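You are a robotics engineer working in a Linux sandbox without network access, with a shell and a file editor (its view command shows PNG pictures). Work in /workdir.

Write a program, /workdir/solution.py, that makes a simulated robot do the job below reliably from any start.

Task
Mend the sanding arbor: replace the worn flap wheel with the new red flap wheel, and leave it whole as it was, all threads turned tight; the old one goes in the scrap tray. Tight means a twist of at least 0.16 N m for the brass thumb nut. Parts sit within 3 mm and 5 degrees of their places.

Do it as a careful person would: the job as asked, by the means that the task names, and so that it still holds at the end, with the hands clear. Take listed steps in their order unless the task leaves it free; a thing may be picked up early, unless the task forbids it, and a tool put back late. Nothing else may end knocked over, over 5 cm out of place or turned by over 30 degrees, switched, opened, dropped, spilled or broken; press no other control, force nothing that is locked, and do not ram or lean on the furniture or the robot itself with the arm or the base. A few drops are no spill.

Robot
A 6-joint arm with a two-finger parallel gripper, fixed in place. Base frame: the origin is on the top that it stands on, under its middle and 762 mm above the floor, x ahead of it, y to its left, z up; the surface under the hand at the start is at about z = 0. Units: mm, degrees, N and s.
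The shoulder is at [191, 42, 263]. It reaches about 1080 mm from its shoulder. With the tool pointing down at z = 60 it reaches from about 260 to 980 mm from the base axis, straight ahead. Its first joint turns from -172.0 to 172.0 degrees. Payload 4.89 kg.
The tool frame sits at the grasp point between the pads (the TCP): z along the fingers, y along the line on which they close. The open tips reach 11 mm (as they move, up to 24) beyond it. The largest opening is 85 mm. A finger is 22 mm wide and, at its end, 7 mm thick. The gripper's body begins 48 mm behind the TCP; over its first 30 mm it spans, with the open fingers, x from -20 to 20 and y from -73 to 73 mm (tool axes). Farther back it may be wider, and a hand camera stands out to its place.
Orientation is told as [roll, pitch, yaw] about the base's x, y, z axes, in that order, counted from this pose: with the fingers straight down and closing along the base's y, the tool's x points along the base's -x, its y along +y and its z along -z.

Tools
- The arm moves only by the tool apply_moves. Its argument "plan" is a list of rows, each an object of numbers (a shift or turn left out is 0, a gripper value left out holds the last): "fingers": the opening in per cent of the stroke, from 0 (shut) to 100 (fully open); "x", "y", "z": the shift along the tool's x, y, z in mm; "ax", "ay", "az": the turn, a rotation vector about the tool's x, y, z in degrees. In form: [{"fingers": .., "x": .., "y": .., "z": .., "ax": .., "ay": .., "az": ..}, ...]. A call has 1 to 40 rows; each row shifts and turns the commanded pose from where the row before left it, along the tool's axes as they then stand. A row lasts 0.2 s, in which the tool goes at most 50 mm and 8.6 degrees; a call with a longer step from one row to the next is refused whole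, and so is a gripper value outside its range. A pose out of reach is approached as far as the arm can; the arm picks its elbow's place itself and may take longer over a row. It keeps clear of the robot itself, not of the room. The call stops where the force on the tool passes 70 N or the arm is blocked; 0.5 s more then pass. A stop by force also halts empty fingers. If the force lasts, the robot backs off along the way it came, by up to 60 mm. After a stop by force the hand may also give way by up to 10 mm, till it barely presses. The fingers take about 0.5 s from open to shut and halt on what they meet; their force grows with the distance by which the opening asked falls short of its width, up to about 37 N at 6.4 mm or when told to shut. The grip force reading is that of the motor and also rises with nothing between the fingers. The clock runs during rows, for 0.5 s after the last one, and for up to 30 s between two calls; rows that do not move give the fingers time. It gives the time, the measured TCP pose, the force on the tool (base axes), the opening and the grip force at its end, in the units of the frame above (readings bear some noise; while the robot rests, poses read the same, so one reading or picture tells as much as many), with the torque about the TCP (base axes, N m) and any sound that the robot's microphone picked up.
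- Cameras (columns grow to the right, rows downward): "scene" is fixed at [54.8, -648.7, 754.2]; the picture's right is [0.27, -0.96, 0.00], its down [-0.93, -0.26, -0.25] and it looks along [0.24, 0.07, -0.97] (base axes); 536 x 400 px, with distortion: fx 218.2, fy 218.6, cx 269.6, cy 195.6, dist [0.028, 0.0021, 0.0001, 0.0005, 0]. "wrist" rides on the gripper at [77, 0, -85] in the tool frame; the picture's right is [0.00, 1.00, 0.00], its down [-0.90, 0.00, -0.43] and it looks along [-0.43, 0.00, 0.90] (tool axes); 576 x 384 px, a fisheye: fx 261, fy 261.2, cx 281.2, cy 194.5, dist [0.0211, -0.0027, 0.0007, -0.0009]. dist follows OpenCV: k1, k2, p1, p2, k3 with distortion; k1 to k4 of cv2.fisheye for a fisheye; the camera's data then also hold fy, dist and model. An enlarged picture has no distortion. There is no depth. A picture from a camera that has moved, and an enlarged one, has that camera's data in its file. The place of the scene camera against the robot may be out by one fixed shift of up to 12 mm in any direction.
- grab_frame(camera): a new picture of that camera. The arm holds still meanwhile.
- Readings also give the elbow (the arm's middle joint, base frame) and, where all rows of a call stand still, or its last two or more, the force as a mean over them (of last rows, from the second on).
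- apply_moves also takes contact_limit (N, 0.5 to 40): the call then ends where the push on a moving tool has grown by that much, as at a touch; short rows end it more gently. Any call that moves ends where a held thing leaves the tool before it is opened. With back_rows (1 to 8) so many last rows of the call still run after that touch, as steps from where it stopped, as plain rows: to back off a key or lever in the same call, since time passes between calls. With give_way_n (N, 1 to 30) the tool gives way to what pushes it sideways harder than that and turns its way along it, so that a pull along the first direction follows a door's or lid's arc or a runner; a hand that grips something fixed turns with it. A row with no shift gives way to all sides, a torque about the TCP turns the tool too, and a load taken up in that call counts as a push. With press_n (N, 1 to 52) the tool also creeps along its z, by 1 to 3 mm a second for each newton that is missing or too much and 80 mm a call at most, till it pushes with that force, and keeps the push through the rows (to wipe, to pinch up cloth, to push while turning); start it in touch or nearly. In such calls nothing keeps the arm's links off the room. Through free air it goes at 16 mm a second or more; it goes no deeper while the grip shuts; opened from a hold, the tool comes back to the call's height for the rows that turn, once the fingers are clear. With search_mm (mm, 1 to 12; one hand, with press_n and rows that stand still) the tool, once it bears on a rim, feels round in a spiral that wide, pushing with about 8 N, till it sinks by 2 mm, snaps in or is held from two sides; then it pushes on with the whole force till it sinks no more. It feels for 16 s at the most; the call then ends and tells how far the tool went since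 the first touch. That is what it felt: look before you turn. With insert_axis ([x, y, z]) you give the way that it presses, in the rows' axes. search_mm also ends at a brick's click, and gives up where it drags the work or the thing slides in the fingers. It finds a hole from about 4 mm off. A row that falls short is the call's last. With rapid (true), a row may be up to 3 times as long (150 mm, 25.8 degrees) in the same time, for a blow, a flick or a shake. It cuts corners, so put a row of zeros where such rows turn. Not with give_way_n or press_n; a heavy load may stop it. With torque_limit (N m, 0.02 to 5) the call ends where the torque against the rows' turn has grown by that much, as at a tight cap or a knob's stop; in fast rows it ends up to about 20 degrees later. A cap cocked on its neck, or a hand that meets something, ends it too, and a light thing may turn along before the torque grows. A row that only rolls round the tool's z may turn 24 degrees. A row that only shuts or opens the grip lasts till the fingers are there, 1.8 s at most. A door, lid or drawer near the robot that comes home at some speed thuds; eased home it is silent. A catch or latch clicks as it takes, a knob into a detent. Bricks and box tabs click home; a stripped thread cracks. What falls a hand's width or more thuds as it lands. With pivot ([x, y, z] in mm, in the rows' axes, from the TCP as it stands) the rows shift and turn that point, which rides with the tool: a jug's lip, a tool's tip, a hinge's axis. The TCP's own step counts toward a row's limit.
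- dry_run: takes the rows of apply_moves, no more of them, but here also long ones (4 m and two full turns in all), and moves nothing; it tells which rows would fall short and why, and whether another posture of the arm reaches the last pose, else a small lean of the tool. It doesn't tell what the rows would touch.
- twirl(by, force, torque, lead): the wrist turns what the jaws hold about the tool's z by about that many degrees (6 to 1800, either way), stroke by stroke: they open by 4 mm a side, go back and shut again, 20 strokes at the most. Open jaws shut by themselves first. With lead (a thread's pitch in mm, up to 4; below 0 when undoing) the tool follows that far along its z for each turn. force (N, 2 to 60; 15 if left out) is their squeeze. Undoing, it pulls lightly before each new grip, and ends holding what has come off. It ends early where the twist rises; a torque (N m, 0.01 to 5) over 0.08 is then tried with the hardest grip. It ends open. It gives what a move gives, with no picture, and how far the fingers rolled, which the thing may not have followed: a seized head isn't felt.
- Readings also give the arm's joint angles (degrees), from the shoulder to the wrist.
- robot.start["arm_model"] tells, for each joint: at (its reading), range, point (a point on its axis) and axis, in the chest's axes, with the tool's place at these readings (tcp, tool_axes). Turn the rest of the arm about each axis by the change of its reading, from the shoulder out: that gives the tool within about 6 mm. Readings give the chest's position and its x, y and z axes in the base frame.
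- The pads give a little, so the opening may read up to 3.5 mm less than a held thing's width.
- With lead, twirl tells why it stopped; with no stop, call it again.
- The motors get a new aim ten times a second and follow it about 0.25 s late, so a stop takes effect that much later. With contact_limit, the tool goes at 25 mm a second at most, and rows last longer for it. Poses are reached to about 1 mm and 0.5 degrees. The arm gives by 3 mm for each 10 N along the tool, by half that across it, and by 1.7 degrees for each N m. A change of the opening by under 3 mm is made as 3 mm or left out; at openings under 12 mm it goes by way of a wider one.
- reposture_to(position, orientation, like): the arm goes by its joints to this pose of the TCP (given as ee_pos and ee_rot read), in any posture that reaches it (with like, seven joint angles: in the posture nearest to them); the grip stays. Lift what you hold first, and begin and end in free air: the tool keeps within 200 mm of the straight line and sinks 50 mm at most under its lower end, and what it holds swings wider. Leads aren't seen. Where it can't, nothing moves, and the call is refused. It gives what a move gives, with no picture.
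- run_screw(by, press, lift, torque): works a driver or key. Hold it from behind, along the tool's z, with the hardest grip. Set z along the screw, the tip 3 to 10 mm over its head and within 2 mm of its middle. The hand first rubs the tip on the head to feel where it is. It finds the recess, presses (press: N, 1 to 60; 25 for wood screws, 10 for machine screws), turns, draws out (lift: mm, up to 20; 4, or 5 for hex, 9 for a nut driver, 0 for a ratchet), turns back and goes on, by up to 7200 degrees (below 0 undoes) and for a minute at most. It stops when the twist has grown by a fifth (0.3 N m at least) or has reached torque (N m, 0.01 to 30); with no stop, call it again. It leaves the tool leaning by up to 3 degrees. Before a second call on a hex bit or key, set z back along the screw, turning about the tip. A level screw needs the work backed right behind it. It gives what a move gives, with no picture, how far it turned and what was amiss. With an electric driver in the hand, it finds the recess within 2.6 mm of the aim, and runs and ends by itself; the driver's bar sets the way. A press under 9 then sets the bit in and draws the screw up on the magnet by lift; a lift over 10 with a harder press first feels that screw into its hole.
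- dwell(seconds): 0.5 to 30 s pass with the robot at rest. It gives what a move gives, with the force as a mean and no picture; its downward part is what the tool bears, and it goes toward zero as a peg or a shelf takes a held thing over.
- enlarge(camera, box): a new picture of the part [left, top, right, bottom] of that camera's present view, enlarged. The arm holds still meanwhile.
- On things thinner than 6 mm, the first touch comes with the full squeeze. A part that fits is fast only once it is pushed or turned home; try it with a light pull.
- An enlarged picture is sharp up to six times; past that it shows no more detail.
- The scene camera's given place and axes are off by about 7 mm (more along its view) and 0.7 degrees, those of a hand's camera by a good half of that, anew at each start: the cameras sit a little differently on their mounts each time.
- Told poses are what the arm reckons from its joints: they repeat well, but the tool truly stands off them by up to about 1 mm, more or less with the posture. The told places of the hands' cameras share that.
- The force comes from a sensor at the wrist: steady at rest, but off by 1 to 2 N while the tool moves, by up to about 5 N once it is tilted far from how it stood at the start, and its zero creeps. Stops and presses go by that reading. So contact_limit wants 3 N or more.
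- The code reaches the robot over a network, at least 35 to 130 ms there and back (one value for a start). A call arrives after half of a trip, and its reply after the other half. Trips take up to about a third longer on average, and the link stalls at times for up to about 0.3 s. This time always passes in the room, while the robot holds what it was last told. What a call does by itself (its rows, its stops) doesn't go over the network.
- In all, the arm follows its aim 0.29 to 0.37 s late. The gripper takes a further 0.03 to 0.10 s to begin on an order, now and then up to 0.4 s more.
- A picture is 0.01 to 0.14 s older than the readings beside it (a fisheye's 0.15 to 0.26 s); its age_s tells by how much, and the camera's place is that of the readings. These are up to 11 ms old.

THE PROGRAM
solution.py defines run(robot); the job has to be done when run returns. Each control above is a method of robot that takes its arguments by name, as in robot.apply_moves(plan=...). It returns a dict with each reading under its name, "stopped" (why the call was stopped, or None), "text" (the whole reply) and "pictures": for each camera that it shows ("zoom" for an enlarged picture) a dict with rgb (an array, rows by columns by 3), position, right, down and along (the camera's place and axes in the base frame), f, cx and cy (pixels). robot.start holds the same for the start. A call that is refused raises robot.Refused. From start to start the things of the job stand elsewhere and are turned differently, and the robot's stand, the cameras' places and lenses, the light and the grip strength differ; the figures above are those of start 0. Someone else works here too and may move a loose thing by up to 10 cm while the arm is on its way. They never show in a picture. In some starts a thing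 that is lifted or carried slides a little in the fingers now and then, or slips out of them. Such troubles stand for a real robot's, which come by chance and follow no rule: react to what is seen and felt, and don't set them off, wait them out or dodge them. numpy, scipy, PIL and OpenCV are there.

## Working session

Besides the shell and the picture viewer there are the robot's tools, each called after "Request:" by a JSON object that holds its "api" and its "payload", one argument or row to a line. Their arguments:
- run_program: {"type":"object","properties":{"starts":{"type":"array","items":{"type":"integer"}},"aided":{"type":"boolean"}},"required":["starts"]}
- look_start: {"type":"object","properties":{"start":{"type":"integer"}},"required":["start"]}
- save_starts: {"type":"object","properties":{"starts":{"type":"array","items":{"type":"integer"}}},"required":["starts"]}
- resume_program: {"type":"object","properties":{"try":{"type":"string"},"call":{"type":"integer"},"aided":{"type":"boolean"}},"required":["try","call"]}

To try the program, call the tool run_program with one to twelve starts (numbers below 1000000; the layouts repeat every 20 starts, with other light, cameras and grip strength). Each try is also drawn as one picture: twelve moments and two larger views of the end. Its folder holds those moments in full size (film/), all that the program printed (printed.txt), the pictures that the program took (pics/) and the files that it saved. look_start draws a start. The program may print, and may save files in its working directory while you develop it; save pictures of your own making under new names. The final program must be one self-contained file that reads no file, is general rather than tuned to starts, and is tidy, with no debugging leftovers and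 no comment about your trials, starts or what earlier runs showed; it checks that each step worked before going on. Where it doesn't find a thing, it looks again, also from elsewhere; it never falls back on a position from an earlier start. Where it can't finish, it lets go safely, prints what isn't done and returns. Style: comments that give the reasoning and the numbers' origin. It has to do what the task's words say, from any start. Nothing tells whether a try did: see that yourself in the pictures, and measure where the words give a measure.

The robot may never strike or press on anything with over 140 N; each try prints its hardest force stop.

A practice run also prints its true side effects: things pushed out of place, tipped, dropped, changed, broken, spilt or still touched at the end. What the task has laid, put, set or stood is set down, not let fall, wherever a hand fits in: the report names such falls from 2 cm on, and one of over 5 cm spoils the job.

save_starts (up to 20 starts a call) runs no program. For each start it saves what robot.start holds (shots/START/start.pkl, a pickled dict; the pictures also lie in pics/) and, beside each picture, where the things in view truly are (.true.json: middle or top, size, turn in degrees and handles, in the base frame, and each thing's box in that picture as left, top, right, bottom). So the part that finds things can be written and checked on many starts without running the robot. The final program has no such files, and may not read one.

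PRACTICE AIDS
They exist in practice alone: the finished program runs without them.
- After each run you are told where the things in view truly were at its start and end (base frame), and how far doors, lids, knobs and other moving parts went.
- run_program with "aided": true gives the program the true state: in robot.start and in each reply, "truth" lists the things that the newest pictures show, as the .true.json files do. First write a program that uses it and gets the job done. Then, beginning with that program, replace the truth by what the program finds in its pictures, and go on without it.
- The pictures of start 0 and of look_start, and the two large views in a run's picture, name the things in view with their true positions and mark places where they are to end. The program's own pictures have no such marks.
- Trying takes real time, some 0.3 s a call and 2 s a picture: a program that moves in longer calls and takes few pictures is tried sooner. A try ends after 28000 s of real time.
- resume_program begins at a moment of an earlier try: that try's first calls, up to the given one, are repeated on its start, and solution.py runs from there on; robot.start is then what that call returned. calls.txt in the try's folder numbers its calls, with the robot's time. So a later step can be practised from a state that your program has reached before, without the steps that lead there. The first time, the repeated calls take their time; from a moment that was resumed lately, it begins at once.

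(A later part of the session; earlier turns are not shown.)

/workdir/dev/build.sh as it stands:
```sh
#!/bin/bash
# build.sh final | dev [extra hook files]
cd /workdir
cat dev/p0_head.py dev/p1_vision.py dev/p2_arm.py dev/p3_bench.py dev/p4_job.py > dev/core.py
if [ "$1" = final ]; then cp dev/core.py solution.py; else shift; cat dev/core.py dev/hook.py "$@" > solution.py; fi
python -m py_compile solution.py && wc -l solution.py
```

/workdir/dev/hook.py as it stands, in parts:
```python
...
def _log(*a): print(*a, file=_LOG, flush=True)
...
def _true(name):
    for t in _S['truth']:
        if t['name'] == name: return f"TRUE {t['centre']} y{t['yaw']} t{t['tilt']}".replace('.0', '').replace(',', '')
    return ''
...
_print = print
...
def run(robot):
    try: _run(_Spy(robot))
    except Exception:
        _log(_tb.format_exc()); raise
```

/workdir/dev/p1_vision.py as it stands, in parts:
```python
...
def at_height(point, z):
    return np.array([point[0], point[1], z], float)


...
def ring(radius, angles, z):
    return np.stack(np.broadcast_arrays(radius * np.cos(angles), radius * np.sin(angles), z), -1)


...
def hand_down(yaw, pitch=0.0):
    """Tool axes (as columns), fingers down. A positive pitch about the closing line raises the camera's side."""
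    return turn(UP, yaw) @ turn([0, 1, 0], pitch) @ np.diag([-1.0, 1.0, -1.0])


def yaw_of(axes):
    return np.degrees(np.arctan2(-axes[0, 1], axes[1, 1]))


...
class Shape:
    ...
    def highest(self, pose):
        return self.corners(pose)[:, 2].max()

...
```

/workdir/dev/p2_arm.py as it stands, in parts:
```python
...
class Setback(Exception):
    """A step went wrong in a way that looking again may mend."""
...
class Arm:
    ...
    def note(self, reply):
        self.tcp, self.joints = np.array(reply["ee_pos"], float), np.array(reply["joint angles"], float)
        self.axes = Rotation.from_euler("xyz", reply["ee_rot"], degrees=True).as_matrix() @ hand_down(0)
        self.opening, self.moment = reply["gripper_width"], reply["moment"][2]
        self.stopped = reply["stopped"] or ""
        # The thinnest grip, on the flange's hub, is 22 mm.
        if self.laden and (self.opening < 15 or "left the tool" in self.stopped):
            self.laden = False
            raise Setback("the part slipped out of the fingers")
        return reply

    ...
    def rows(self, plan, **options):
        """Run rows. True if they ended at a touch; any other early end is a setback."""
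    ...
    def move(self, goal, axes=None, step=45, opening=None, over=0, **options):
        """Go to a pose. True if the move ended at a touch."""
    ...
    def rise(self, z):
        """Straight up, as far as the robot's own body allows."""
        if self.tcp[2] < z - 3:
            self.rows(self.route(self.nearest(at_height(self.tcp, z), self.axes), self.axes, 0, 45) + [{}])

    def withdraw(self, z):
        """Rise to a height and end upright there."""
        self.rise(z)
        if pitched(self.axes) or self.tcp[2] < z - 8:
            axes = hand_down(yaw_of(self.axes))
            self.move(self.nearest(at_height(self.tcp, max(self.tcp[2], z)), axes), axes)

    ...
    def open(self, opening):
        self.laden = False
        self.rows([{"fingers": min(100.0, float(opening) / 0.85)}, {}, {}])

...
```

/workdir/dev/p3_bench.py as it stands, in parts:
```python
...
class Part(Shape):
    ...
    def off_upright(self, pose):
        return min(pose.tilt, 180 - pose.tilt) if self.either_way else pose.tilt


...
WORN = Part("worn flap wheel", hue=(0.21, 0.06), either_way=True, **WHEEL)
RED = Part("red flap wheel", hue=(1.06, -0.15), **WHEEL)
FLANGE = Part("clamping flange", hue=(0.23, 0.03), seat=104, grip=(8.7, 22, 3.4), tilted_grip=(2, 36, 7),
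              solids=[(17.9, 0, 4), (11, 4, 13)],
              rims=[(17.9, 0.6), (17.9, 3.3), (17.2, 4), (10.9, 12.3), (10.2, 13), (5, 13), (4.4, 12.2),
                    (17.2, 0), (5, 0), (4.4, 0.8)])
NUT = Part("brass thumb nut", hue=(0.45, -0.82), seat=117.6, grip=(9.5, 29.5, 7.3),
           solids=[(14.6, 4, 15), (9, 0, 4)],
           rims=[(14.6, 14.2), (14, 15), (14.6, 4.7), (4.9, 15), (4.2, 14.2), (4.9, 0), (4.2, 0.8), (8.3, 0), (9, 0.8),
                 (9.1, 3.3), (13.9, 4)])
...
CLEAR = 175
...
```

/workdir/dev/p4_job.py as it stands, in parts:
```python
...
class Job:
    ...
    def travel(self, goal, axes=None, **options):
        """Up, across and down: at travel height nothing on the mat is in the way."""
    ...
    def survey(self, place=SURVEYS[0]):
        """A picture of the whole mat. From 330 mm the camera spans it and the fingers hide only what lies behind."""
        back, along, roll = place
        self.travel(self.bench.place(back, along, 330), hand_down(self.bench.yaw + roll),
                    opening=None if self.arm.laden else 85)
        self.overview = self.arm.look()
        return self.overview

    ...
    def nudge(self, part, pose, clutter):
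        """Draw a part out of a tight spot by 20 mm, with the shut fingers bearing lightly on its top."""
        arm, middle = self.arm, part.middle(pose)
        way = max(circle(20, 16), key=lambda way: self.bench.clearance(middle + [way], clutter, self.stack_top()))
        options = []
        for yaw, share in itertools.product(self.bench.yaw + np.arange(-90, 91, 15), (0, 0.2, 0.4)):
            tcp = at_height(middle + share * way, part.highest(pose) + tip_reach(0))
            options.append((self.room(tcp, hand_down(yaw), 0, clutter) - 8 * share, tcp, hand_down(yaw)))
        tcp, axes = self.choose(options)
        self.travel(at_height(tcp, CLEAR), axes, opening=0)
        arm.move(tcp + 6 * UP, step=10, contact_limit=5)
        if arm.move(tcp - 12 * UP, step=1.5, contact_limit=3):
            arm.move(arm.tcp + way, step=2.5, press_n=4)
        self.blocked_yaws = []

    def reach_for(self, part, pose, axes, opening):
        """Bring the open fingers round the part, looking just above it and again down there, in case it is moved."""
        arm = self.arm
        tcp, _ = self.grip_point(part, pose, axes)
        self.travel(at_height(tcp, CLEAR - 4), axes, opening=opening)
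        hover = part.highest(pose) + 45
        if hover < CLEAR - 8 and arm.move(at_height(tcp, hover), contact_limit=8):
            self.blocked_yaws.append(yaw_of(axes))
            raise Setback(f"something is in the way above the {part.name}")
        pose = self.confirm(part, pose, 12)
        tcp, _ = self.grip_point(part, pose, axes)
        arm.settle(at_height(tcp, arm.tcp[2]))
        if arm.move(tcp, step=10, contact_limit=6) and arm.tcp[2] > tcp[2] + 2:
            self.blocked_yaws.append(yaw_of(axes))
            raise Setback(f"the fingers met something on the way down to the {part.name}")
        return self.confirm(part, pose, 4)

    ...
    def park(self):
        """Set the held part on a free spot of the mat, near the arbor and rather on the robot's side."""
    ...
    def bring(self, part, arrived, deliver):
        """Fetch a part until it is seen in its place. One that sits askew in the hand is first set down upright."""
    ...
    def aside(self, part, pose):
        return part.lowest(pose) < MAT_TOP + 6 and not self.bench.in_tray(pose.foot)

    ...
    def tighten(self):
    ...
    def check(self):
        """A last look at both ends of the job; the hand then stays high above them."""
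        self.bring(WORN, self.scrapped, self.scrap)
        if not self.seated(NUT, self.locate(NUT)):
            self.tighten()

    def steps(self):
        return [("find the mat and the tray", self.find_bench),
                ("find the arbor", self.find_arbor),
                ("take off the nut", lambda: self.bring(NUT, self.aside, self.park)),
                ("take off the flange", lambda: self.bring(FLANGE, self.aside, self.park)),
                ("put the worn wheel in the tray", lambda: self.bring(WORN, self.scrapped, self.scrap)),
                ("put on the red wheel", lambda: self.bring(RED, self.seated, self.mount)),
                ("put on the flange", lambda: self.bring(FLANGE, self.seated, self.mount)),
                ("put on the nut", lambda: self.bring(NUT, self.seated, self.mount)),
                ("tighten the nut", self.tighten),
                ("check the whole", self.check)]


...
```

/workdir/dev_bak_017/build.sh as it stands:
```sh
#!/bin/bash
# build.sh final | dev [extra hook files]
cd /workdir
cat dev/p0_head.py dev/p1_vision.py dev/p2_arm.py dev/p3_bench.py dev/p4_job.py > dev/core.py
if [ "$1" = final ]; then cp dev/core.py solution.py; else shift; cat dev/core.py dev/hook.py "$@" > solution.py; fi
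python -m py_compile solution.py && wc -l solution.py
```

```bash
cd /workdir; cat > dev/sub.py <<'E'
def sub(path, pairs):
    s=open(path).read()
    for a,b in pairs:
        assert s.count(a)==1,(path,a,s.count(a))
        s=s.replace(a,b)
    open(path,'w').write(s)
E
python - <<'E'
import sys; sys.path.insert(0,'dev')
from sub import sub
sub('dev/p4_job.py',[
("""            arm.move(arm.tcp + way, step=2.5, press_n=4)
        self.blocked_yaws = []
""","""            arm.move(arm.tcp + way, step=2.5, press_n=4)
        arm.rise(CLEAR)
        self.blocked_yaws = []

    def lower_hand(self, part, tcp):
        \"\"\"Go down gently. If the fingers meet something, back off and remember not to come that way again.\"\"\"
        arm = self.arm
        if arm.move(tcp, step=10, contact_limit=6) and arm.tcp[2] > tcp[2] + 2:
            self.blocked_yaws.append(yaw_of(arm.axes))
            arm.rise(CLEAR)
            raise Setback(f"the fingers met something on the way down to the {part.name}")
"""),
("""        hover = part.highest(pose) + 45
        if hover < CLEAR - 8 and arm.move(at_height(tcp, hover), contact_limit=8):
            self.blocked_yaws.append(yaw_of(axes))
            raise Setback(f"something is in the way above the {part.name}")
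""","""        if part.highest(pose) + 55 < CLEAR:
            self.lower_hand(part, at_height(tcp, part.highest(pose) + 45))
"""),
("""        if arm.move(tcp, step=10, contact_limit=6) and arm.tcp[2] > tcp[2] + 2:
            self.blocked_yaws.append(yaw_of(axes))
            raise Setback(f"the fingers met something on the way down to the {part.name}")
        return self.confirm""","""        self.lower_hand(part, tcp)
        return self.confirm"""),
("""                ("put on the nut", lambda: self.bring(NUT, self.seated, self.mount)),
                ("tighten the nut", self.tighten),
""","""                ("put on the nut and turn it tight", self.tighten),
"""),
("""            self.tighten()

    def steps""","""            self.tighten()
        self.arm.rise(260)

    def steps"""),
])
sub('dev/p2_arm.py',[('raise Setback("the part slipped out of the fingers")','raise Setback("the part slipped out of the fingers")')])
E
cat > dev/h_stress.py <<'E'

# ---- dev: toss parts again and again, and fetch them upright to a free spot
import random as _rnd
def print(*a, **k):
    if 'file' in k: _print(*a, **k)
    else: _print('PRINT', *a, file=_LOG, flush=True)
_plan = Job.plan_grip
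def _plan_grip(s, part, pose, clutter):
    r = _plan(s, part, pose, clutter); _log('    GRIP', part.name, 'yaw %.0f' % yaw_of(r[0]), 'pitch %.0f' % np.degrees(np.arcsin(r[0][2, 0])), 'open', r[1], 'room %.1f' % r[2]); return r
Job.plan_grip = _plan_grip
def _toss(s, r):
    arm, b, part = s.arm, s.bench, s.held
    mode = r.choice(_MODES)
    s.arm.withdraw(CLEAR)
    way = np.zeros(3); low = False
    if mode == 'flip':
        axes = hand_down(b.yaw + 180, r.uniform(55, 75)); spot = b.arbor + b.axes @ [r.uniform(70, 110), r.uniform(-60, 100), r.uniform(165, 171)]
    elif mode in ('edge', 'fling'):
        axes = hand_down(b.yaw + r.uniform(-60, 60)); spot = b.arbor + ring(r.uniform(8, 75), r.uniform(0, 6.28), 175)
        if mode == 'fling': way = ring(40, r.uniform(0, 6.28), 0) @ axes
    elif mode == 'rim':
        axes = hand_down(b.yaw + r.uniform(-60, 60)); spot = b.tray + b.axes @ [r.uniform(-85, 85), r.uniform(50, 95), 150]
    elif mode == 'blue':
        axes = hand_down(b.yaw + r.uniform(-60, 60)); spot = b.arbor + b.axes @ [-45, 190, 0] + ring(r.uniform(25, 50), r.uniform(-2, 2) + np.radians(b.yaw), 130)
    elif mode == 'side':
        axes = hand_down(b.yaw + 180 + r.uniform(-50, 50), 70); spot = b.arbor + b.axes @ [r.uniform(60, 90), r.uniform(-120, 60), 150]
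    s.travel(spot, axes)
    row = dict(zip('xyz', map(float, way)))
    _log('TOSS', mode, part.name)
    arm.rows([dict(row, fingers=min(100., (arm.opening + 15) / .85)), row, {}, {}, {'fingers': 0}, {}, {}, {}])
_MODES = ['flip', 'edge', 'fling', 'rim', 'rim', 'blue', 'side']
def _steps(s):
    def good(part, pose): return part.off_upright(pose) < 5 and s.aside(part, pose) and part not in s.fallen
    def cycle():
        r = _rnd.Random(int(s.bench.arbor[0] * 1000 + s.bench.arbor[1] * 100))
        for part in (NUT, FLANGE, RED, NUT, WORN, NUT, FLANGE, NUT):
            done = []
            def deliver():
                if done: return s.park()
                done.append(_S['t']); _toss(s, r)
            s.bring(part, lambda part, pose: bool(done) and good(part, pose), deliver)
            s.survey()
            _log('CYCLE', part.name, '%.0f s' % (_S['t'] - done[0]), *[_true(n)[5:] for n in ('scrap tray', 'blue flap wheel', 'arbor holder')])
    return [('bench', s.find_bench), ('arbor', s.find_arbor), ('cycle', cycle)]
Job.steps = _steps
E
cat > dev/sum.py <<'E'
import glob,re,sys
for f in sorted(glob.glob(f'runs/{sys.argv[1]}*/log.txt')):
    print('==',f[5:-8]); out=''; first=False
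    for i,l in enumerate(open(f)):
        if l.startswith('TOSS'): out=f'{i}: '+l.split()[1]+' '+l.split()[-2][:4]+l.split()[-1][:3]; first=True; skip=True
        elif l.startswith('PRINT'):
            if out and skip and 'slipped' in l: skip=False; continue
            t=l[6:].strip()
            for k,v in (('slipped','slip'),('tight spot','NUDGE'),('met something','MET'),('closed to','CLOSED'),('no longer','gone'),('no way','NOWAY'),('own way','OWNWAY'),("doesn't sit",'SIT'),('in the way of','INWAY')):
                if k in t: t=v
            if out: out+=' '+t[:70]
            else: print('  ',t[:70])
        elif 'GRIP' in l and out: out+=' g(%s,%s)'%(l.split()[-5],l.split()[-1])
        elif 'FIT inspect' in l and out:
            sc=float(re.search(r'score (\S+)',l)[1]); m=re.search(r'TRUE \[.* (\S+)\] y\S+ t(\d+)',l)
            out+=(' [z%s t%s]'%(m[1],m[2]) if m else ' [?]') if sc>0.27 else '.'
        elif l.startswith('CYCLE'): print('  ',out,re.search(r'\d+ s',l)[0]); out=''; last=l
        elif 'Traceback' in l or 'Error' in l: print('  ',l.strip())
    if out: print('  ',out[:900])
E
dev/build.sh dev dev/h_stress.py
```

```text
1598 solution.py
```

Request:
{"api": "run_program", "payload": {
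  "starts": [101,102,104,105,109,112,114,118],
  "aided": true
}}

```text
start 101: the program crashed; ended at 327 s after 103 calls; force stops 0; side effects: none; picture: runs/026_start101/film.png
truly, at the start (base frame, mm): red flap wheel middle [255.0, -381.0, 27.0], turned 31.0 degrees; clamping flange middle [195.0, -620.0, 111.0], turned -90.0 degrees; brass thumb nut middle [195.0, -620.0, 125.0], turned -90.0 degrees; worn flap wheel middle [195.0, -620.0, 89.0], turned -90.0 degrees; scrap tray top [195.0, -825.0, 16.0], turned -90.0 degrees; arbor holder middle [195.0, -620.0, 69.0], turned -90.0 degrees; blue flap wheel middle [150.0, -430.0, 27.0], turned -90.0 degrees; flap wheel board middle [250.0, -620.0, 15.0], turned -90.0 degrees
truly, at the end (base frame, mm): red flap wheel middle [255.0, -381.0, 27.0], turned 31.0 degrees; clamping flange middle [195.0, -620.0, 111.0], turned -90.0 degrees; brass thumb nut middle [236.0, -508.0, 20.0], turned -130.0 degrees; worn flap wheel middle [195.0, -620.0, 89.0], turned -90.0 degrees; scrap tray top [195.0, -825.0, 16.0], turned -90.0 degrees; arbor holder middle [195.0, -620.0, 69.0], turned -90.0 degrees; flap wheel board middle [250.0, -620.0, 15.0], turned -90.0 degrees; blue flap wheel middle [150.0, -430.0, 27.0], turned -90.0 degrees; flap wheel leaflet middle [497.0, -627.0, 143.0], turned -91.0 degrees; scrap tray middle [195.0, -825.0, 30.0], turned -90.0 degrees
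truly, parts that move: extraction switch turns from 0 (shut) to 90 (open) degrees: 0 at the start, 0 to 0 on the way, 0 at the end; drill power switch turns from 0 (shut) to 90 (open) degrees: 0 at the start, 0 to 0 on the way, 0 at the end
Traceback (most recent call last):
  File "solution.py", line 1551, in run
    try: _run(_Spy(robot))
         ~~~~^^^^^^^^^^^^^
  File "solution.py", line 1481, in run
    steps[0][1]()
    ~~~~~~~~~~~^^
  File "solution.py", line 1596, in cycle
    _log('CYCLE', part.name, '%.0f s' % (_S['t'] - done[0]), *[_true(n)[5:] for n in ('scrap tray', 'blue flap wheel', 'arbor holder')])
                                                               ~~~~~^^^
  File "solution.py", line 1505, in _true
    if t['name'] == name: return f"TRUE {t['centre']} y{t['yaw']} t{t['tilt']}".replace('.0', '').replace(',', '')
                                         ~^^^^^^^^^^
KeyError: 'centre'

start 102: the program crashed; ended at 337 s after 106 calls; force stops 0; side effects: none; picture: runs/026_start102/film.png
truly, at the start (base frame, mm): red flap wheel middle [356.0, -620.0, 27.0], turned 122.0 degrees; clamping flange middle [245.0, -720.0, 111.0], turned -90.0 degrees; brass thumb nut middle [245.0, -720.0, 125.0], turned -90.0 degrees; worn flap wheel middle [245.0, -720.0, 89.0], turned -90.0 degrees; scrap tray top [245.0, -925.0, 16.0], turned -90.0 degrees; blue flap wheel middle [200.0, -530.0, 27.0], turned -90.0 degrees; arbor holder middle [245.0, -720.0, 69.0], turned -90.0 degrees; flap wheel board middle [300.0, -720.0, 15.0], turned -90.0 degrees
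truly, at the end (base frame, mm): red flap wheel middle [356.0, -620.0, 27.0], turned 122.0 degrees; clamping flange middle [245.0, -720.0, 111.0], turned -90.0 degrees; brass thumb nut middle [261.0, -611.0, 20.0], turned -166.0 degrees; worn flap wheel middle [245.0, -720.0, 89.0], turned -90.0 degrees; scrap tray top [245.0, -925.0, 16.0], turned -90.0 degrees; arbor holder middle [245.0, -720.0, 69.0], turned -90.0 degrees; flap wheel board middle [300.0, -720.0, 15.0], turned -90.0 degrees; blue flap wheel middle [200.0, -530.0, 27.0], turned -90.0 degrees; flap wheel leaflet middle [544.0, -676.0, 143.0], turned -89.0 degrees; scrap tray middle [245.0, -925.0, 30.0], turned -90.0 degrees; plywood strip middle [598.0, -803.0, 576.0], turned -90.0 degrees
truly, parts that move: extraction switch turns from 0 (shut) to 90 (open) degrees: 0 at the start, 0 to 0 on the way, 0 at the end; drill power switch turns from 0 (shut) to 90 (open) degrees: 0 at the start, 0 to 0 on the way, 0 at the end
Traceback (most recent call last):
  File "solution.py", line 1551, in run
    try: _run(_Spy(robot))
         ~~~~^^^^^^^^^^^^^
  File "solution.py", line 1481, in run
    steps[0][1]()
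    ~~~~~~~~~~~^^
  File "solution.py", line 1596, in cycle
    _log('CYCLE', part.name, '%.0f s' % (_S['t'] - done[0]), *[_true(n)[5:] for n in ('scrap tray', 'blue flap wheel', 'arbor holder')])
                                                               ~~~~~^^^
  File "solution.py", line 1505, in _true
    if t['name'] == name: return f"TRUE {t['centre']} y{t['yaw']} t{t['tilt']}".replace('.0', '').replace(',', '')
                                         ~^^^^^^^^^^
KeyError: 'centre'

start 104: the program crashed; ended at 303 s after 95 calls; force stops 0; side effects: none; picture: runs/026_start104/film.png
truly, at the start (base frame, mm): red flap wheel middle [316.0, -450.0, 27.0], turned 103.0 degrees; clamping flange middle [195.0, -670.0, 111.0], turned -90.0 degrees; brass thumb nut middle [195.0, -670.0, 125.0], turned -90.0 degrees; worn flap wheel middle [195.0, -670.0, 89.0], turned -90.0 degrees; scrap tray top [195.0, -875.0, 16.0], turned -90.0 degrees; blue flap wheel middle [150.0, -480.0, 27.0], turned -90.0 degrees; arbor holder middle [195.0, -670.0, 69.0], turned -90.0 degrees
truly, at the end (base frame, mm): red flap wheel middle [316.0, -450.0, 27.0], turned 103.0 degrees; clamping flange middle [195.0, -670.0, 111.0], turned -90.0 degrees; brass thumb nut middle [237.0, -559.0, 20.0], turned -106.0 degrees; worn flap wheel middle [195.0, -670.0, 89.0], turned -90.0 degrees; scrap tray top [195.0, -875.0, 16.0], turned -90.0 degrees; arbor holder middle [195.0, -670.0, 69.0], turned -90.0 degrees; flap wheel board middle [250.0, -670.0, 15.0], turned -90.0 degrees; blue flap wheel middle [150.0, -480.0, 27.0], turned -90.0 degrees; flap wheel leaflet middle [489.0, -670.0, 143.0], turned -90.0 degrees; scrap tray middle [195.0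, -875.0, 30.0], turned -90.0 degrees
truly, parts that move: extraction switch turns from 0 (shut) to 90 (open) degrees: 0 at the start, 0 to 0 on the way, 0 at the end; drill power switch turns from 0 (shut) to 90 (open) degrees: 0 at the start, 0 to 0 on the way, 0 at the end
Traceback (most recent call last):
  File "solution.py", line 1551, in run
    try: _run(_Spy(robot))
         ~~~~^^^^^^^^^^^^^
  File "solution.py", line 1481, in run
    steps[0][1]()
    ~~~~~~~~~~~^^
  File "solution.py", line 1596, in cycle
    _log('CYCLE', part.name, '%.0f s' % (_S['t'] - done[0]), *[_true(n)[5:] for n in ('scrap tray', 'blue flap wheel', 'arbor holder')])
                                                               ~~~~~^^^
  File "solution.py", line 1505, in _true
    if t['name'] == name: return f"TRUE {t['centre']} y{t['yaw']} t{t['tilt']}".replace('.0', '').replace(',', '')
                                         ~^^^^^^^^^^
KeyError: 'centre'

start 105: the program crashed; ended at 325 s after 96 calls; force stops 0; side effects: none; picture: runs/026_start105/film.png
truly, at the start (base frame, mm): red flap wheel middle [93.0, -657.0, 25.0], turned -164.0 degrees; clamping flange middle [195.0, -670.0, 111.0], turned -90.0 degrees; brass thumb nut middle [195.0, -670.0, 125.0], turned -90.0 degrees; worn flap wheel middle [195.0, -670.0, 89.0], turned -90.0 degrees; scrap tray top [195.0, -875.0, 16.0], turned -90.0 degrees; blue flap wheel middle [150.0, -480.0, 27.0], turned -90.0 degrees; flap wheel leaflet middle [490.0, -670.0, 143.0], turned -90.0 degrees; arbor holder middle [195.0, -670.0, 69.0], turned -90.0 degrees; flap wheel board middle [250.0, -670.0, 15.0], turned -90.0 degrees; extraction switch middle [475.0, -352.0, 46.0], turned to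 0.0 degrees (shut 0.0, open 90.0); drill bit middle [350.0, -219.0, 65.0], turned -90.0 degrees; drill power switch middle [475.0, -268.0, 46.0], turned to 0.0 degrees (shut 0.0, open 90.0); plywood strip middle [544.0, -765.0, 576.0], turned -91.0 degrees; drill bit middle [350.0, -167.0, 65.0], turned -90.0 degrees
truly, at the end (base frame, mm): red flap wheel middle [92.0, -657.0, 25.0], turned -165.0 degrees; clamping flange middle [195.0, -670.0, 111.0], turned -90.0 degrees; brass thumb nut middle [229.0, -550.0, 20.0], turned 74.0 degrees; worn flap wheel middle [195.0, -670.0, 89.0], turned -90.0 degrees; scrap tray top [195.0, -875.0, 16.0], turned -90.0 degrees; arbor holder middle [195.0, -670.0, 69.0], turned -90.0 degrees; flap wheel board middle [250.0, -670.0, 15.0], turned -90.0 degrees; blue flap wheel middle [150.0, -480.0, 27.0], turned -90.0 degrees; flap wheel leaflet middle [490.0, -670.0, 143.0], turned -90.0 degrees; scrap tray middle [195.0, -875.0, 30.0], turned -90.0 degrees; plywood strip middle [544.0, -765.0, 576.0], turned -91.0 degrees
truly, parts that move: extraction switch turns from 0 (shut) to 90 (open) degrees: 0 at the start, 0 to 0 on the way, 0 at the end; drill power switch turns from 0 (shut) to 90 (open) degrees: 0 at the start, 0 to 0 on the way, 0 at the end
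Traceback (most recent call last):
  File "solution.py", line 1551, in run
    try: _run(_Spy(robot))
         ~~~~^^^^^^^^^^^^^
  File "solution.py", line 1481, in run
    steps[0][1]()
    ~~~~~~~~~~~^^
  File "solution.py", line 1596, in cycle
    _log('CYCLE', part.name, '%.0f s' % (_S['t'] - done[0]), *[_true(n)[5:] for n in ('scrap tray', 'blue flap wheel', 'arbor holder')])
                                                               ~~~~~^^^
  File "solution.py", line 1505, in _true
    if t['name'] == name: return f"TRUE {t['centre']} y{t['yaw']} t{t['tilt']}".replace('.0', '').replace(',', '')
                                         ~^^^^^^^^^^
KeyError: 'centre'

start 109: the program crashed; ended at 392 s after 142 calls; force stops 0; side effects: none; picture: runs/026_start109/film.png
truly, at the start (base frame, mm): red flap wheel middle [320.0, -504.0, 27.0], turned 106.0 degrees; clamping flange middle [245.0, -620.0, 111.0], turned -90.0 degrees; brass thumb nut middle [245.0, -620.0, 125.0], turned -90.0 degrees; worn flap wheel middle [245.0, -620.0, 89.0], turned -90.0 degrees; scrap tray top [245.0, -825.0, 16.0], turned -90.0 degrees
truly, at the end (base frame, mm): red flap wheel middle [320.0, -503.0, 27.0], turned 106.0 degrees; clamping flange middle [245.0, -620.0, 111.0], turned -90.0 degrees; brass thumb nut middle [363.0, -377.0, 20.0], turned 73.0 degrees; worn flap wheel middle [245.0, -620.0, 89.0], turned -90.0 degrees; scrap tray top [245.0, -825.0, 16.0], turned -90.0 degrees; arbor holder middle [245.0, -620.0, 69.0], turned -90.0 degrees; flap wheel board middle [300.0, -620.0, 15.0], turned -90.0 degrees; blue flap wheel middle [200.0, -430.0, 27.0], turned -90.0 degrees; flap wheel leaflet middle [544.0, -595.0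, 143.0], turned -90.0 degrees; scrap tray middle [245.0, -825.0, 30.0], turned -90.0 degrees
truly, parts that move: drill power switch turns from 0 (shut) to 90 (open) degrees: 0 at the start, 0 to 0 on the way, 0 at the end; extraction switch turns from 0 (shut) to 90 (open) degrees: 0 at the start, 0 to 0 on the way, 0 at the end
Traceback (most recent call last):
  File "solution.py", line 1551, in run
    try: _run(_Spy(robot))
         ~~~~^^^^^^^^^^^^^
  File "solution.py", line 1481, in run
    steps[0][1]()
    ~~~~~~~~~~~^^
  File "solution.py", line 1596, in cycle
    _log('CYCLE', part.name, '%.0f s' % (_S['t'] - done[0]), *[_true(n)[5:] for n in ('scrap tray', 'blue flap wheel', 'arbor holder')])
                                                               ~~~~~^^^
  File "solution.py", line 1505, in _true
    if t['name'] == name: return f"TRUE {t['centre']} y{t['yaw']} t{t['tilt']}".replace('.0', '').replace(',', '')
                                         ~^^^^^^^^^^
KeyError: 'centre'

start 112: the program crashed; ended at 341 s after 105 calls; force stops 0; side effects: none; picture: runs/026_start112/film.png
truly, at the start (base frame, mm): red flap wheel middle [3.0, -732.0, 27.0], turned 8.0 degrees; clamping flange middle [95.0, -720.0, 111.0], turned -90.0 degrees; brass thumb nut middle [95.0, -720.0, 125.0], turned -90.0 degrees; worn flap wheel middle [95.0, -720.0, 89.0], turned -90.0 degrees; scrap tray top [95.0, -925.0, 16.0], turned -90.0 degrees
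truly, at the end (base frame, mm): red flap wheel middle [3.0, -732.0, 27.0], turned 8.0 degrees; clamping flange middle [95.0, -720.0, 111.0], turned -90.0 degrees; brass thumb nut middle [217.0, -621.0, 20.0], turned 23.0 degrees; worn flap wheel middle [95.0, -720.0, 89.0], turned -90.0 degrees; scrap tray top [95.0, -925.0, 16.0], turned -90.0 degrees; arbor holder middle [95.0, -720.0, 69.0], turned -90.0 degrees; flap wheel board middle [150.0, -720.0, 15.0], turned -90.0 degrees; blue flap wheel middle [50.0, -530.0, 27.0], turned -90.0 degrees; flap wheel leaflet middle [389.0, -720.0, 143.0], turned -90.0 degrees; scrap tray middle [95.0, -925.0, 30.0], turned -90.0 degrees; plywood strip middle [451.0, -779.0, 576.0], turned -92.0 degrees
truly, parts that move: drill power switch turns from 0 (shut) to 90 (open) degrees: 0 at the start, 0 to 0 on the way, 0 at the end; extraction switch turns from 0 (shut) to 90 (open) degrees: 0 at the start, 0 to 0 on the way, 0 at the end
Traceback (most recent call last):
  File "solution.py", line 1551, in run
    try: _run(_Spy(robot))
         ~~~~^^^^^^^^^^^^^
  File "solution.py", line 1481, in run
    steps[0][1]()
    ~~~~~~~~~~~^^
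  File "solution.py", line 1596, in cycle
    _log('CYCLE', part.name, '%.0f s' % (_S['t'] - done[0]), *[_true(n)[5:] for n in ('scrap tray', 'blue flap wheel', 'arbor holder')])
                                                               ~~~~~^^^
  File "solution.py", line 1505, in _true
    if t['name'] == name: return f"TRUE {t['centre']} y{t['yaw']} t{t['tilt']}".replace('.0', '').replace(',', '')
                                         ~^^^^^^^^^^
KeyError: 'centre'

start 114: the program crashed; ended at 306 s after 103 calls; force stops 0; side effects: none; picture: runs/026_start114/film.png
truly, at the start (base frame, mm): red flap wheel middle [210.0, -504.0, 27.0], turned -29.0 degrees; clamping flange middle [95.0, -670.0, 111.0], turned -90.0 degrees; brass thumb nut middle [95.0, -670.0, 125.0], turned -90.0 degrees; worn flap wheel middle [95.0, -670.0, 89.0], turned -90.0 degrees; scrap tray top [95.0, -875.0, 16.0], turned -90.0 degrees; blue flap wheel middle [50.0, -480.0, 27.0], turned -90.0 degrees; arbor holder middle [95.0, -670.0, 69.0], turned -90.0 degrees; flap wheel board middle [150.0, -670.0, 15.0], turned -90.0 degrees
truly, at the end (base frame, mm): red flap wheel middle [210.0, -504.0, 27.0], turned -29.0 degrees; clamping flange middle [95.0, -670.0, 111.0], turned -90.0 degrees; brass thumb nut middle [123.0, -549.0, 20.0], turned -138.0 degrees; worn flap wheel middle [95.0, -670.0, 89.0], turned -90.0 degrees; scrap tray top [95.0, -875.0, 16.0], turned -90.0 degrees; arbor holder middle [95.0, -670.0, 69.0], turned -90.0 degrees; flap wheel board middle [150.0, -670.0, 15.0], turned -90.0 degrees; blue flap wheel middle [50.0, -480.0, 27.0], turned -90.0 degrees; scrap tray middle [95.0, -875.0, 30.0], turned -90.0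 degrees; flap wheel leaflet middle [395.0, -768.0, 143.0], turned -90.0 degrees
truly, parts that move: extraction switch turns from 0 (shut) to 90 (open) degrees: 0 at the start, 0 to 0 on the way, 0 at the end; drill power switch turns from 0 (shut) to 90 (open) degrees: 0 at the start, 0 to 0 on the way, 0 at the end
Traceback (most recent call last):
  File "solution.py", line 1551, in run
    try: _run(_Spy(robot))
         ~~~~^^^^^^^^^^^^^
  File "solution.py", line 1481, in run
    steps[0][1]()
    ~~~~~~~~~~~^^
  File "solution.py", line 1596, in cycle
    _log('CYCLE', part.name, '%.0f s' % (_S['t'] - done[0]), *[_true(n)[5:] for n in ('scrap tray', 'blue flap wheel', 'arbor holder')])
                                                               ~~~~~^^^
  File "solution.py", line 1505, in _true
    if t['name'] == name: return f"TRUE {t['centre']} y{t['yaw']} t{t['tilt']}".replace('.0', '').replace(',', '')
                                         ~^^^^^^^^^^
KeyError: 'centre'

start 118: the program crashed; ended at 359 s after 127 calls; force stops 0; side effects: none; picture: runs/026_start118/film.png
truly, at the start (base frame, mm): red flap wheel middle [84.0, 552.0, 27.0], turned -122.0 degrees; clamping flange middle [265.0, 612.0, 111.0], turned 45.0 degrees; brass thumb nut middle [265.0, 612.0, 125.0], turned 45.0 degrees; worn flap wheel middle [265.0, 612.0, 89.0], turned 45.0 degrees; scrap tray top [410.0, 757.0, 16.0], turned 45.0 degrees
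truly, at the end (base frame, mm): red flap wheel middle [84.0, 551.0, 27.0], turned -122.0 degrees; clamping flange middle [265.0, 611.0, 111.0], turned 45.0 degrees; brass thumb nut middle [138.0, 672.0, 20.0], turned 177.0 degrees; worn flap wheel middle [265.0, 611.0, 89.0], turned 45.0 degrees; scrap tray top [410.0, 756.0, 16.0], turned 45.0 degrees; arbor holder middle [265.0, 611.0, 69.0], turned 45.0 degrees; flap wheel board middle [226.0, 650.0, 15.0], turned 45.0 degrees; flap wheel leaflet middle [57.0, 820.0, 143.0], turned 45.0 degrees; blue flap wheel middle [163.0, 446.0, 27.0], turned 45.0 degrees; scrap tray middle [410.0, 756.0, 30.0], turned 45.0 degrees
truly, parts that move: extraction switch turns from 0 (shut) to 90 (open) degrees: 0 at the start, 0 to 0 on the way, 0 at the end; drill power switch turns from 0 (shut) to 90 (open) degrees: 0 at the start, 0 to 0 on the way, 0 at the end
Traceback (most recent call last):
  File "solution.py", line 1551, in run
    try: _run(_Spy(robot))
         ~~~~^^^^^^^^^^^^^
  File "solution.py", line 1481, in run
    steps[0][1]()
    ~~~~~~~~~~~^^
  File "solution.py", line 1596, in cycle
    _log('CYCLE', part.name, '%.0f s' % (_S['t'] - done[0]), *[_true(n)[5:] for n in ('scrap tray', 'blue flap wheel', 'arbor holder')])
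                                                               ~~~~~^^^
  File "solution.py", line 1505, in _true
    if t['name'] == name: return f"TRUE {t['centre']} y{t['yaw']} t{t['tilt']}".replace('.0', '').replace(',', '')
                                         ~^^^^^^^^^^
KeyError: 'centre'
```

```bash
cd /workdir; sed -i "s/if t\['name'\] == name: return/if t['name'] == name and 'centre' in t: return/; s/_log(_tb.format_exc()); raise/_log(_tb.format_exc()); _print('CRASH', _tb.format_exc().splitlines()[-1])/" dev/hook.py; python dev/sum.py 026; dev/build.sh dev dev/h_stress.py
```

```text
== 026_start101
   Traceback (most recent call last):
   KeyError: 'centre'
   29: fling thumnut. [z20 t0] g(-8,5.4) [z20 t0]
== 026_start102
   Traceback (most recent call last):
   KeyError: 'centre'
   31: rim thumnut. [z20 t0] g(-8,9.4) [z20 t0]
== 026_start104
   Traceback (most recent call last):
   KeyError: 'centre'
   30: edge thumnut [z20 t0] g(-8,4.2) [z20 t0]
== 026_start105
   Traceback (most recent call last):
   KeyError: 'centre'
   29: flip thumnut [z20 t0] g(0,12.0) [z20 t0]
== 026_start109
   Traceback (most recent call last):
   KeyError: 'centre'
   35: fling thumnut [z50 t180] g(-40,0.4) [z27 t90] [z27 t90] g(-12,12.0) [z20 t0]
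== 026_start112
   Traceback (most recent call last):
   KeyError: 'centre'
   36: flip thumnut [z27 t90] g(-12,12.0) [z20 t0]
== 026_start114
   Traceback (most recent call last):
   KeyError: 'centre'
   29: fling thumnut. [z20 t0] g(-8,3.7) [z20 t0]
== 026_start118
   Traceback (most recent call last):
   KeyError: 'centre'
   29: blue thumnut [z20 t180] g(-40,5.9) [z27 t90] g(-20,12.0) [z20 t0]
1598 solution.py
```

Request:
{"api": "run_program", "payload": {
  "starts": [101,102,104,105,109,112,114,118],
  "aided": true
}}

```text
start 101: the program ran to its end; ended at 1858 s after 1120 calls; force stops 0; side effects: none; picture: runs/027_start101/film.png
truly, at the start (base frame, mm): red flap wheel middle [255.0, -381.0, 27.0], turned 31.0 degrees; clamping flange middle [195.0, -620.0, 111.0], turned -90.0 degrees; brass thumb nut middle [195.0, -620.0, 125.0], turned -90.0 degrees; worn flap wheel middle [195.0, -620.0, 89.0], turned -90.0 degrees; scrap tray top [195.0, -825.0, 16.0], turned -90.0 degrees; arbor holder middle [195.0, -620.0, 69.0], turned -90.0 degrees; blue flap wheel middle [150.0, -430.0, 27.0], turned -90.0 degrees; flap wheel board middle [250.0, -620.0, 15.0], turned -90.0 degrees
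truly, at the end (base frame, mm): red flap wheel middle [312.0, -642.0, 27.0], turned -17.0 degrees; clamping flange middle [195.0, -663.0, 59.0], turned -38.0 degrees; brass thumb nut middle [141.0, -511.0, 20.0], turned 62.0 degrees; worn flap wheel middle [325.0, -461.0, 27.0], turned -61.0 degrees; scrap tray top [197.0, -840.0, 16.0], turned -94.0 degrees; arbor holder middle [195.0, -620.0, 69.0], turned -90.0 degrees; flap wheel board middle [250.0, -620.0, 15.0], turned -90.0 degrees; blue flap wheel middle [150.0, -430.0, 27.0], turned -90.0 degrees; scrap tray middle [197.0, -840.0, 30.0], turned -94.0 degrees; flap wheel leaflet middle [497.0, -627.0, 143.0], turned -91.0 degrees; extraction switch middle [475.0, -302.0, 46.0], turned to 0.0 degrees (shut 0.0, open 90.0)
truly, parts that move: extraction switch turns from 0 (shut) to 90 (open) degrees: 0 at the start, 0 to 0 on the way, 0 at the end; drill power switch turns from 0 (shut) to 90 (open) degrees: 0 at the start, 0 to 0 on the way, 0 at the end

start 102: the program ran to its end; ended at 2112 s after 1170 calls; force stops 0; side effects: wheel new was dropped, not set down; wheel nut was dropped, not set down; wheel flange was dropped, not set down; picture: runs/027_start102/film.png
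truly, at the start (base frame, mm): red flap wheel middle [356.0, -620.0, 27.0], turned 122.0 degrees; clamping flange middle [245.0, -720.0, 111.0], turned -90.0 degrees; brass thumb nut middle [245.0, -720.0, 125.0], turned -90.0 degrees; worn flap wheel middle [245.0, -720.0, 89.0], turned -90.0 degrees; scrap tray top [245.0, -925.0, 16.0], turned -90.0 degrees; blue flap wheel middle [200.0, -530.0, 27.0], turned -90.0 degrees; arbor holder middle [245.0, -720.0, 69.0], turned -90.0 degrees; flap wheel board middle [300.0, -720.0, 15.0], turned -90.0 degrees
truly, at the end (base frame, mm): red flap wheel middle [372.0, -559.0, 27.0], turned 142.0 degrees; clamping flange middle [306.0, -460.0, 19.0], turned -103.0 degrees; brass thumb nut middle [351.0, -715.0, 20.0], turned 14.0 degrees; worn flap wheel middle [270.0, -593.0, 27.0], turned 135.0 degrees; scrap tray top [245.0, -932.0, 16.0], turned -92.0 degrees; arbor holder middle [245.0, -720.0, 69.0], turned -90.0 degrees; flap wheel board middle [300.0, -720.0, 15.0], turned -90.0 degrees; blue flap wheel middle [199.0, -530.0, 27.0], turned -91.0 degrees; scrap tray middle [245.0, -932.0, 30.0], turned -92.0 degrees; flap wheel leaflet middle [574.0, -670.0, 143.0], turned -97.0 degrees; plywood strip middle [598.0, -803.0, 576.0], turned -90.0 degrees
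truly, parts that move: extraction switch turns from 0 (shut) to 90 (open) degrees: 0 at the start, 0 to 0 on the way, 0 at the end; drill power switch turns from 0 (shut) to 90 (open) degrees: 0 at the start, 0 to 0 on the way, 0 at the end

start 104: the program ran to its end; ended at 1279 s after 711 calls; force stops 0; side effects: wheel new was dropped, not set down; wheel flange was dropped, not set down; wheel nut was dropped, not set down; picture: runs/027_start104/film.png
truly, at the start (base frame, mm): red flap wheel middle [316.0, -450.0, 27.0], turned 103.0 degrees; clamping flange middle [195.0, -670.0, 111.0], turned -90.0 degrees; brass thumb nut middle [195.0, -670.0, 125.0], turned -90.0 degrees; worn flap wheel middle [195.0, -670.0, 89.0], turned -90.0 degrees; scrap tray top [195.0, -875.0, 16.0], turned -90.0 degrees; blue flap wheel middle [150.0, -480.0, 27.0], turned -90.0 degrees; arbor holder middle [195.0, -670.0, 69.0], turned -90.0 degrees
truly, at the end (base frame, mm): clamping flange middle [298.0, -635.0, 19.0], turned 3.0 degrees; brass thumb nut middle [238.0, -560.0, 20.0], turned 104.0 degrees; worn flap wheel middle [195.0, -670.0, 89.0], turned -90.0 degrees; scrap tray top [196.0, -878.0, 16.0], turned -89.0 degrees; scrap tray middle [196.0, -878.0, 30.0], turned -89.0 degrees; arbor holder middle [195.0, -670.0, 69.0], turned -90.0 degrees; flap wheel board middle [250.0, -670.0, 15.0], turned -90.0 degrees; flap wheel leaflet middle [489.0, -670.0, 143.0], turned -90.0 degrees; blue flap wheel middle [150.0, -480.0, 27.0], turned -90.0 degrees
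truly, parts that move: extraction switch turns from 0 (shut) to 90 (open) degrees: 0 at the start, 0 to 0 on the way, 0 at the end; drill power switch turns from 0 (shut) to 90 (open) degrees: 0 at the start, 0 to 0 on the way, 0 at the end

start 105: the program ran to its end; ended at 1626 s after 904 calls; force stops 0; side effects: none; picture: runs/027_start105/film.png
truly, at the start (base frame, mm): red flap wheel middle [93.0, -657.0, 25.0], turned -164.0 degrees; clamping flange middle [195.0, -670.0, 111.0], turned -90.0 degrees; brass thumb nut middle [195.0, -670.0, 125.0], turned -90.0 degrees; worn flap wheel middle [195.0, -670.0, 89.0], turned -90.0 degrees; scrap tray top [195.0, -875.0, 16.0], turned -90.0 degrees; blue flap wheel middle [150.0, -480.0, 27.0], turned -90.0 degrees; flap wheel leaflet middle [490.0, -670.0, 143.0], turned -90.0 degrees; arbor holder middle [195.0, -670.0, 69.0], turned -90.0 degrees; flap wheel board middle [250.0, -670.0, 15.0], turned -90.0 degrees; extraction switch middle [475.0, -352.0, 46.0], turned to 0.0 degrees (shut 0.0, open 90.0); drill bit middle [350.0, -219.0, 65.0], turned -90.0 degrees; drill power switch middle [475.0, -268.0, 46.0], turned to 0.0 degrees (shut 0.0, open 90.0); plywood strip middle [544.0, -765.0, 576.0], turned -91.0 degrees; drill bit middle [350.0, -167.0, 65.0], turned -90.0 degrees
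truly, at the end (base frame, mm): red flap wheel middle [103.0, -656.0, 27.0], turned -174.0 degrees; clamping flange middle [182.0, -561.0, 19.0], turned -58.0 degrees; brass thumb nut middle [317.0, -576.0, 20.0], turned 18.0 degrees; worn flap wheel middle [195.0, -670.0, 89.0], turned -90.0 degrees; scrap tray top [195.0, -875.0, 16.0], turned -90.0 degrees; blue flap wheel middle [150.0, -480.0, 27.0], turned -90.0 degrees; arbor holder middle [195.0, -670.0, 69.0], turned -90.0 degrees; flap wheel board middle [250.0, -670.0, 15.0], turned -90.0 degrees; flap wheel leaflet middle [490.0, -670.0, 143.0], turned -90.0 degrees; drill bit middle [350.0, -219.0, 65.0], turned -90.0 degrees; scrap tray middle [195.0, -875.0, 30.0], turned -90.0 degrees; drill power switch middle [475.0, -268.0, 46.0], turned to 0.0 degrees (shut 0.0, open 90.0); bit stand middle [350.0, -180.0, 20.0], turned -90.0 degrees
truly, parts that move: extraction switch turns from 0 (shut) to 90 (open) degrees: 0 at the start, 0 to 0 on the way, 0 at the end; drill power switch turns from 0 (shut) to 90 (open) degrees: 0 at the start, 0 to 0 on the way, 0 at the end

start 109: the program ran to its end; ended at 1494 s after 831 calls; force stops 0; side effects: none; picture: runs/027_start109/film.png
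truly, at the start (base frame, mm): red flap wheel middle [320.0, -504.0, 27.0], turned 106.0 degrees; clamping flange middle [245.0, -620.0, 111.0], turned -90.0 degrees; brass thumb nut middle [245.0, -620.0, 125.0], turned -90.0 degrees; worn flap wheel middle [245.0, -620.0, 89.0], turned -90.0 degrees; scrap tray top [245.0, -825.0, 16.0], turned -90.0 degrees
truly, at the end (base frame, mm): red flap wheel middle [320.0, -504.0, 27.0], turned 106.0 degrees; clamping flange middle [378.0, -365.0, 19.0], turned -166.0 degrees; brass thumb nut middle [363.0, -602.0, 20.0], turned 112.0 degrees; worn flap wheel middle [245.0, -619.0, 89.0], turned -90.0 degrees; scrap tray top [245.0, -825.0, 16.0], turned -90.0 degrees; blue flap wheel middle [200.0, -430.0, 27.0], turned -90.0 degrees; drill bit middle [400.0, -169.0, 65.0], turned -90.0 degrees; extraction switch middle [525.0, -302.0, 46.0], turned to 0.0 degrees (shut 0.0, open 90.0); drill power switch middle [525.0, -218.0, 46.0], turned to 0.0 degrees (shut 0.0, open 90.0); drill bit middle [400.0, -117.0, 65.0], turned -90.0 degrees; bit stand middle [400.0, -130.0, 20.0], turned -90.0 degrees; drill bit middle [400.0, -91.0, 65.0], turned -90.0 degrees; arbor holder middle [245.0, -619.0, 69.0], turned -90.0 degrees; flap wheel board middle [300.0, -620.0, 15.0], turned -90.0 degrees; flap wheel leaflet middle [544.0, -595.0, 143.0], turned -90.0 degrees
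truly, parts that move: drill power switch turns from 0 (shut) to 90 (open) degrees: 0 at the start, 0 to 0 on the way, 0 at the end; extraction switch turns from 0 (shut) to 90 (open) degrees: 0 at the start, 0 to 0 on the way, 0 at the end

start 112: the program ran to its end; ended at 1420 s after 827 calls; force stops 0; side effects: wheel nut was dropped, not set down; wheel flange was dropped, not set down; picture: runs/027_start112/film.png
truly, at the start (base frame, mm): red flap wheel middle [3.0, -732.0, 27.0], turned 8.0 degrees; clamping flange middle [95.0, -720.0, 111.0], turned -90.0 degrees; brass thumb nut middle [95.0, -720.0, 125.0], turned -90.0 degrees; worn flap wheel middle [95.0, -720.0, 89.0], turned -90.0 degrees; scrap tray top [95.0, -925.0, 16.0], turned -90.0 degrees
truly, at the end (base frame, mm): red flap wheel middle [3.0, -732.0, 27.0], turned 8.0 degrees; clamping flange middle [234.0, -450.0, 19.0], turned -3.0 degrees; brass thumb nut middle [141.0, -601.0, 20.0], turned 3.0 degrees; worn flap wheel middle [95.0, -720.0, 89.0], turned -90.0 degrees; scrap tray top [95.0, -925.0, 16.0], turned -90.0 degrees; extraction switch middle [375.0, -402.0, 46.0], turned to 0.0 degrees (shut 0.0, open 90.0); blue flap wheel middle [50.0, -530.0, 27.0], turned -90.0 degrees; drill bit middle [250.0, -269.0, 65.0], turned -90.0 degrees; drill power switch middle [375.0, -318.0, 46.0], turned to 0.0 degrees (shut 0.0, open 90.0); flap wheel leaflet middle [389.0, -720.0, 143.0], turned -90.0 degrees; flap wheel board middle [150.0, -720.0, 15.0], turned -90.0 degrees; arbor holder middle [95.0, -720.0, 69.0], turned -90.0 degrees; bit stand middle [250.0, -230.0, 20.0], turned -90.0 degrees
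truly, parts that move: drill power switch turns from 0 (shut) to 90 (open) degrees: 0 at the start, 0 to 0 on the way, 0 at the end; extraction switch turns from 0 (shut) to 90 (open) degrees: 0 at the start, 0 to 0 on the way, 0 at the end

start 114: the program ran to its end; ended at 1124 s after 789 calls; force stops 0; side effects: wheel new was dropped, not set down; wheel flange was dropped, not set down; wheel nut was dropped, not set down; picture: runs/027_start114/film.png
truly, at the start (base frame, mm): red flap wheel middle [210.0, -504.0, 27.0], turned -29.0 degrees; clamping flange middle [95.0, -670.0, 111.0], turned -90.0 degrees; brass thumb nut middle [95.0, -670.0, 125.0], turned -90.0 degrees; worn flap wheel middle [95.0, -670.0, 89.0], turned -90.0 degrees; scrap tray top [95.0, -875.0, 16.0], turned -90.0 degrees; blue flap wheel middle [50.0, -480.0, 27.0], turned -90.0 degrees; arbor holder middle [95.0, -670.0, 69.0], turned -90.0 degrees; flap wheel board middle [150.0, -670.0, 15.0], turned -90.0 degrees
truly, at the end (base frame, mm): red flap wheel middle [221.0, -416.0, 27.0], turned 18.0 degrees; clamping flange middle [152.0, -550.0, 19.0], turned 52.0 degrees; brass thumb nut middle [226.0, -582.0, 20.0], turned 57.0 degrees; worn flap wheel middle [221.0, -679.0, 27.0], turned -74.0 degrees; scrap tray top [95.0, -876.0, 16.0], turned -90.0 degrees; arbor holder middle [95.0, -670.0, 69.0], turned -90.0 degrees; flap wheel board middle [150.0, -670.0, 15.0], turned -90.0 degrees; blue flap wheel middle [50.0, -480.0, 27.0], turned -90.0 degrees; scrap tray middle [95.0, -876.0, 30.0], turned -90.0 degrees; flap wheel leaflet middle [395.0, -768.0, 143.0], turned -90.0 degrees
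truly, parts that move: extraction switch turns from 0 (shut) to 90 (open) degrees: 0 at the start, 0 to 0 on the way, 0 at the end; drill power switch turns from 0 (shut) to 90 (open) degrees: 0 at the start, 0 to 0 on the way, 0 at the end

start 118: the program ran to its end; ended at 1709 s after 988 calls; force stops 0; side effects: wheel nut was dropped, not set down; wheel flange was dropped, not set down; wheel new was dropped, not set down; picture: runs/027_start118/film.png
truly, at the start (base frame, mm): red flap wheel middle [84.0, 552.0, 27.0], turned -122.0 degrees; clamping flange middle [265.0, 612.0, 111.0], turned 45.0 degrees; brass thumb nut middle [265.0, 612.0, 125.0], turned 45.0 degrees; worn flap wheel middle [265.0, 612.0, 89.0], turned 45.0 degrees; scrap tray top [410.0, 757.0, 16.0], turned 45.0 degrees
truly, at the end (base frame, mm): red flap wheel middle [74.0, 604.0, 27.0], turned 148.0 degrees; clamping flange middle [174.0, 663.0, 19.0], turned -170.0 degrees; brass thumb nut middle [459.0, 731.0, 24.0], turned 135.0 degrees; worn flap wheel middle [158.0, 543.0, 27.0], turned 59.0 degrees; scrap tray top [417.0, 760.0, 16.0], turned 45.0 degrees; scrap tray middle [417.0, 760.0, 30.0], turned 45.0 degrees; arbor holder middle [265.0, 611.0, 69.0], turned 45.0 degrees; flap wheel board middle [226.0, 651.0, 15.0], turned 45.0 degrees; flap wheel leaflet middle [57.0, 820.0, 143.0], turned 45.0 degrees; blue flap wheel middle [163.0, 445.0, 27.0], turned 45.0 degrees
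truly, parts that move: extraction switch turns from 0 (shut) to 90 (open) degrees: 0 at the start, 0 to 0 on the way, 0 at the end; drill power switch turns from 0 (shut) to 90 (open) degrees: 0 at the start, 0 to 0 on the way, 0 at the end
```

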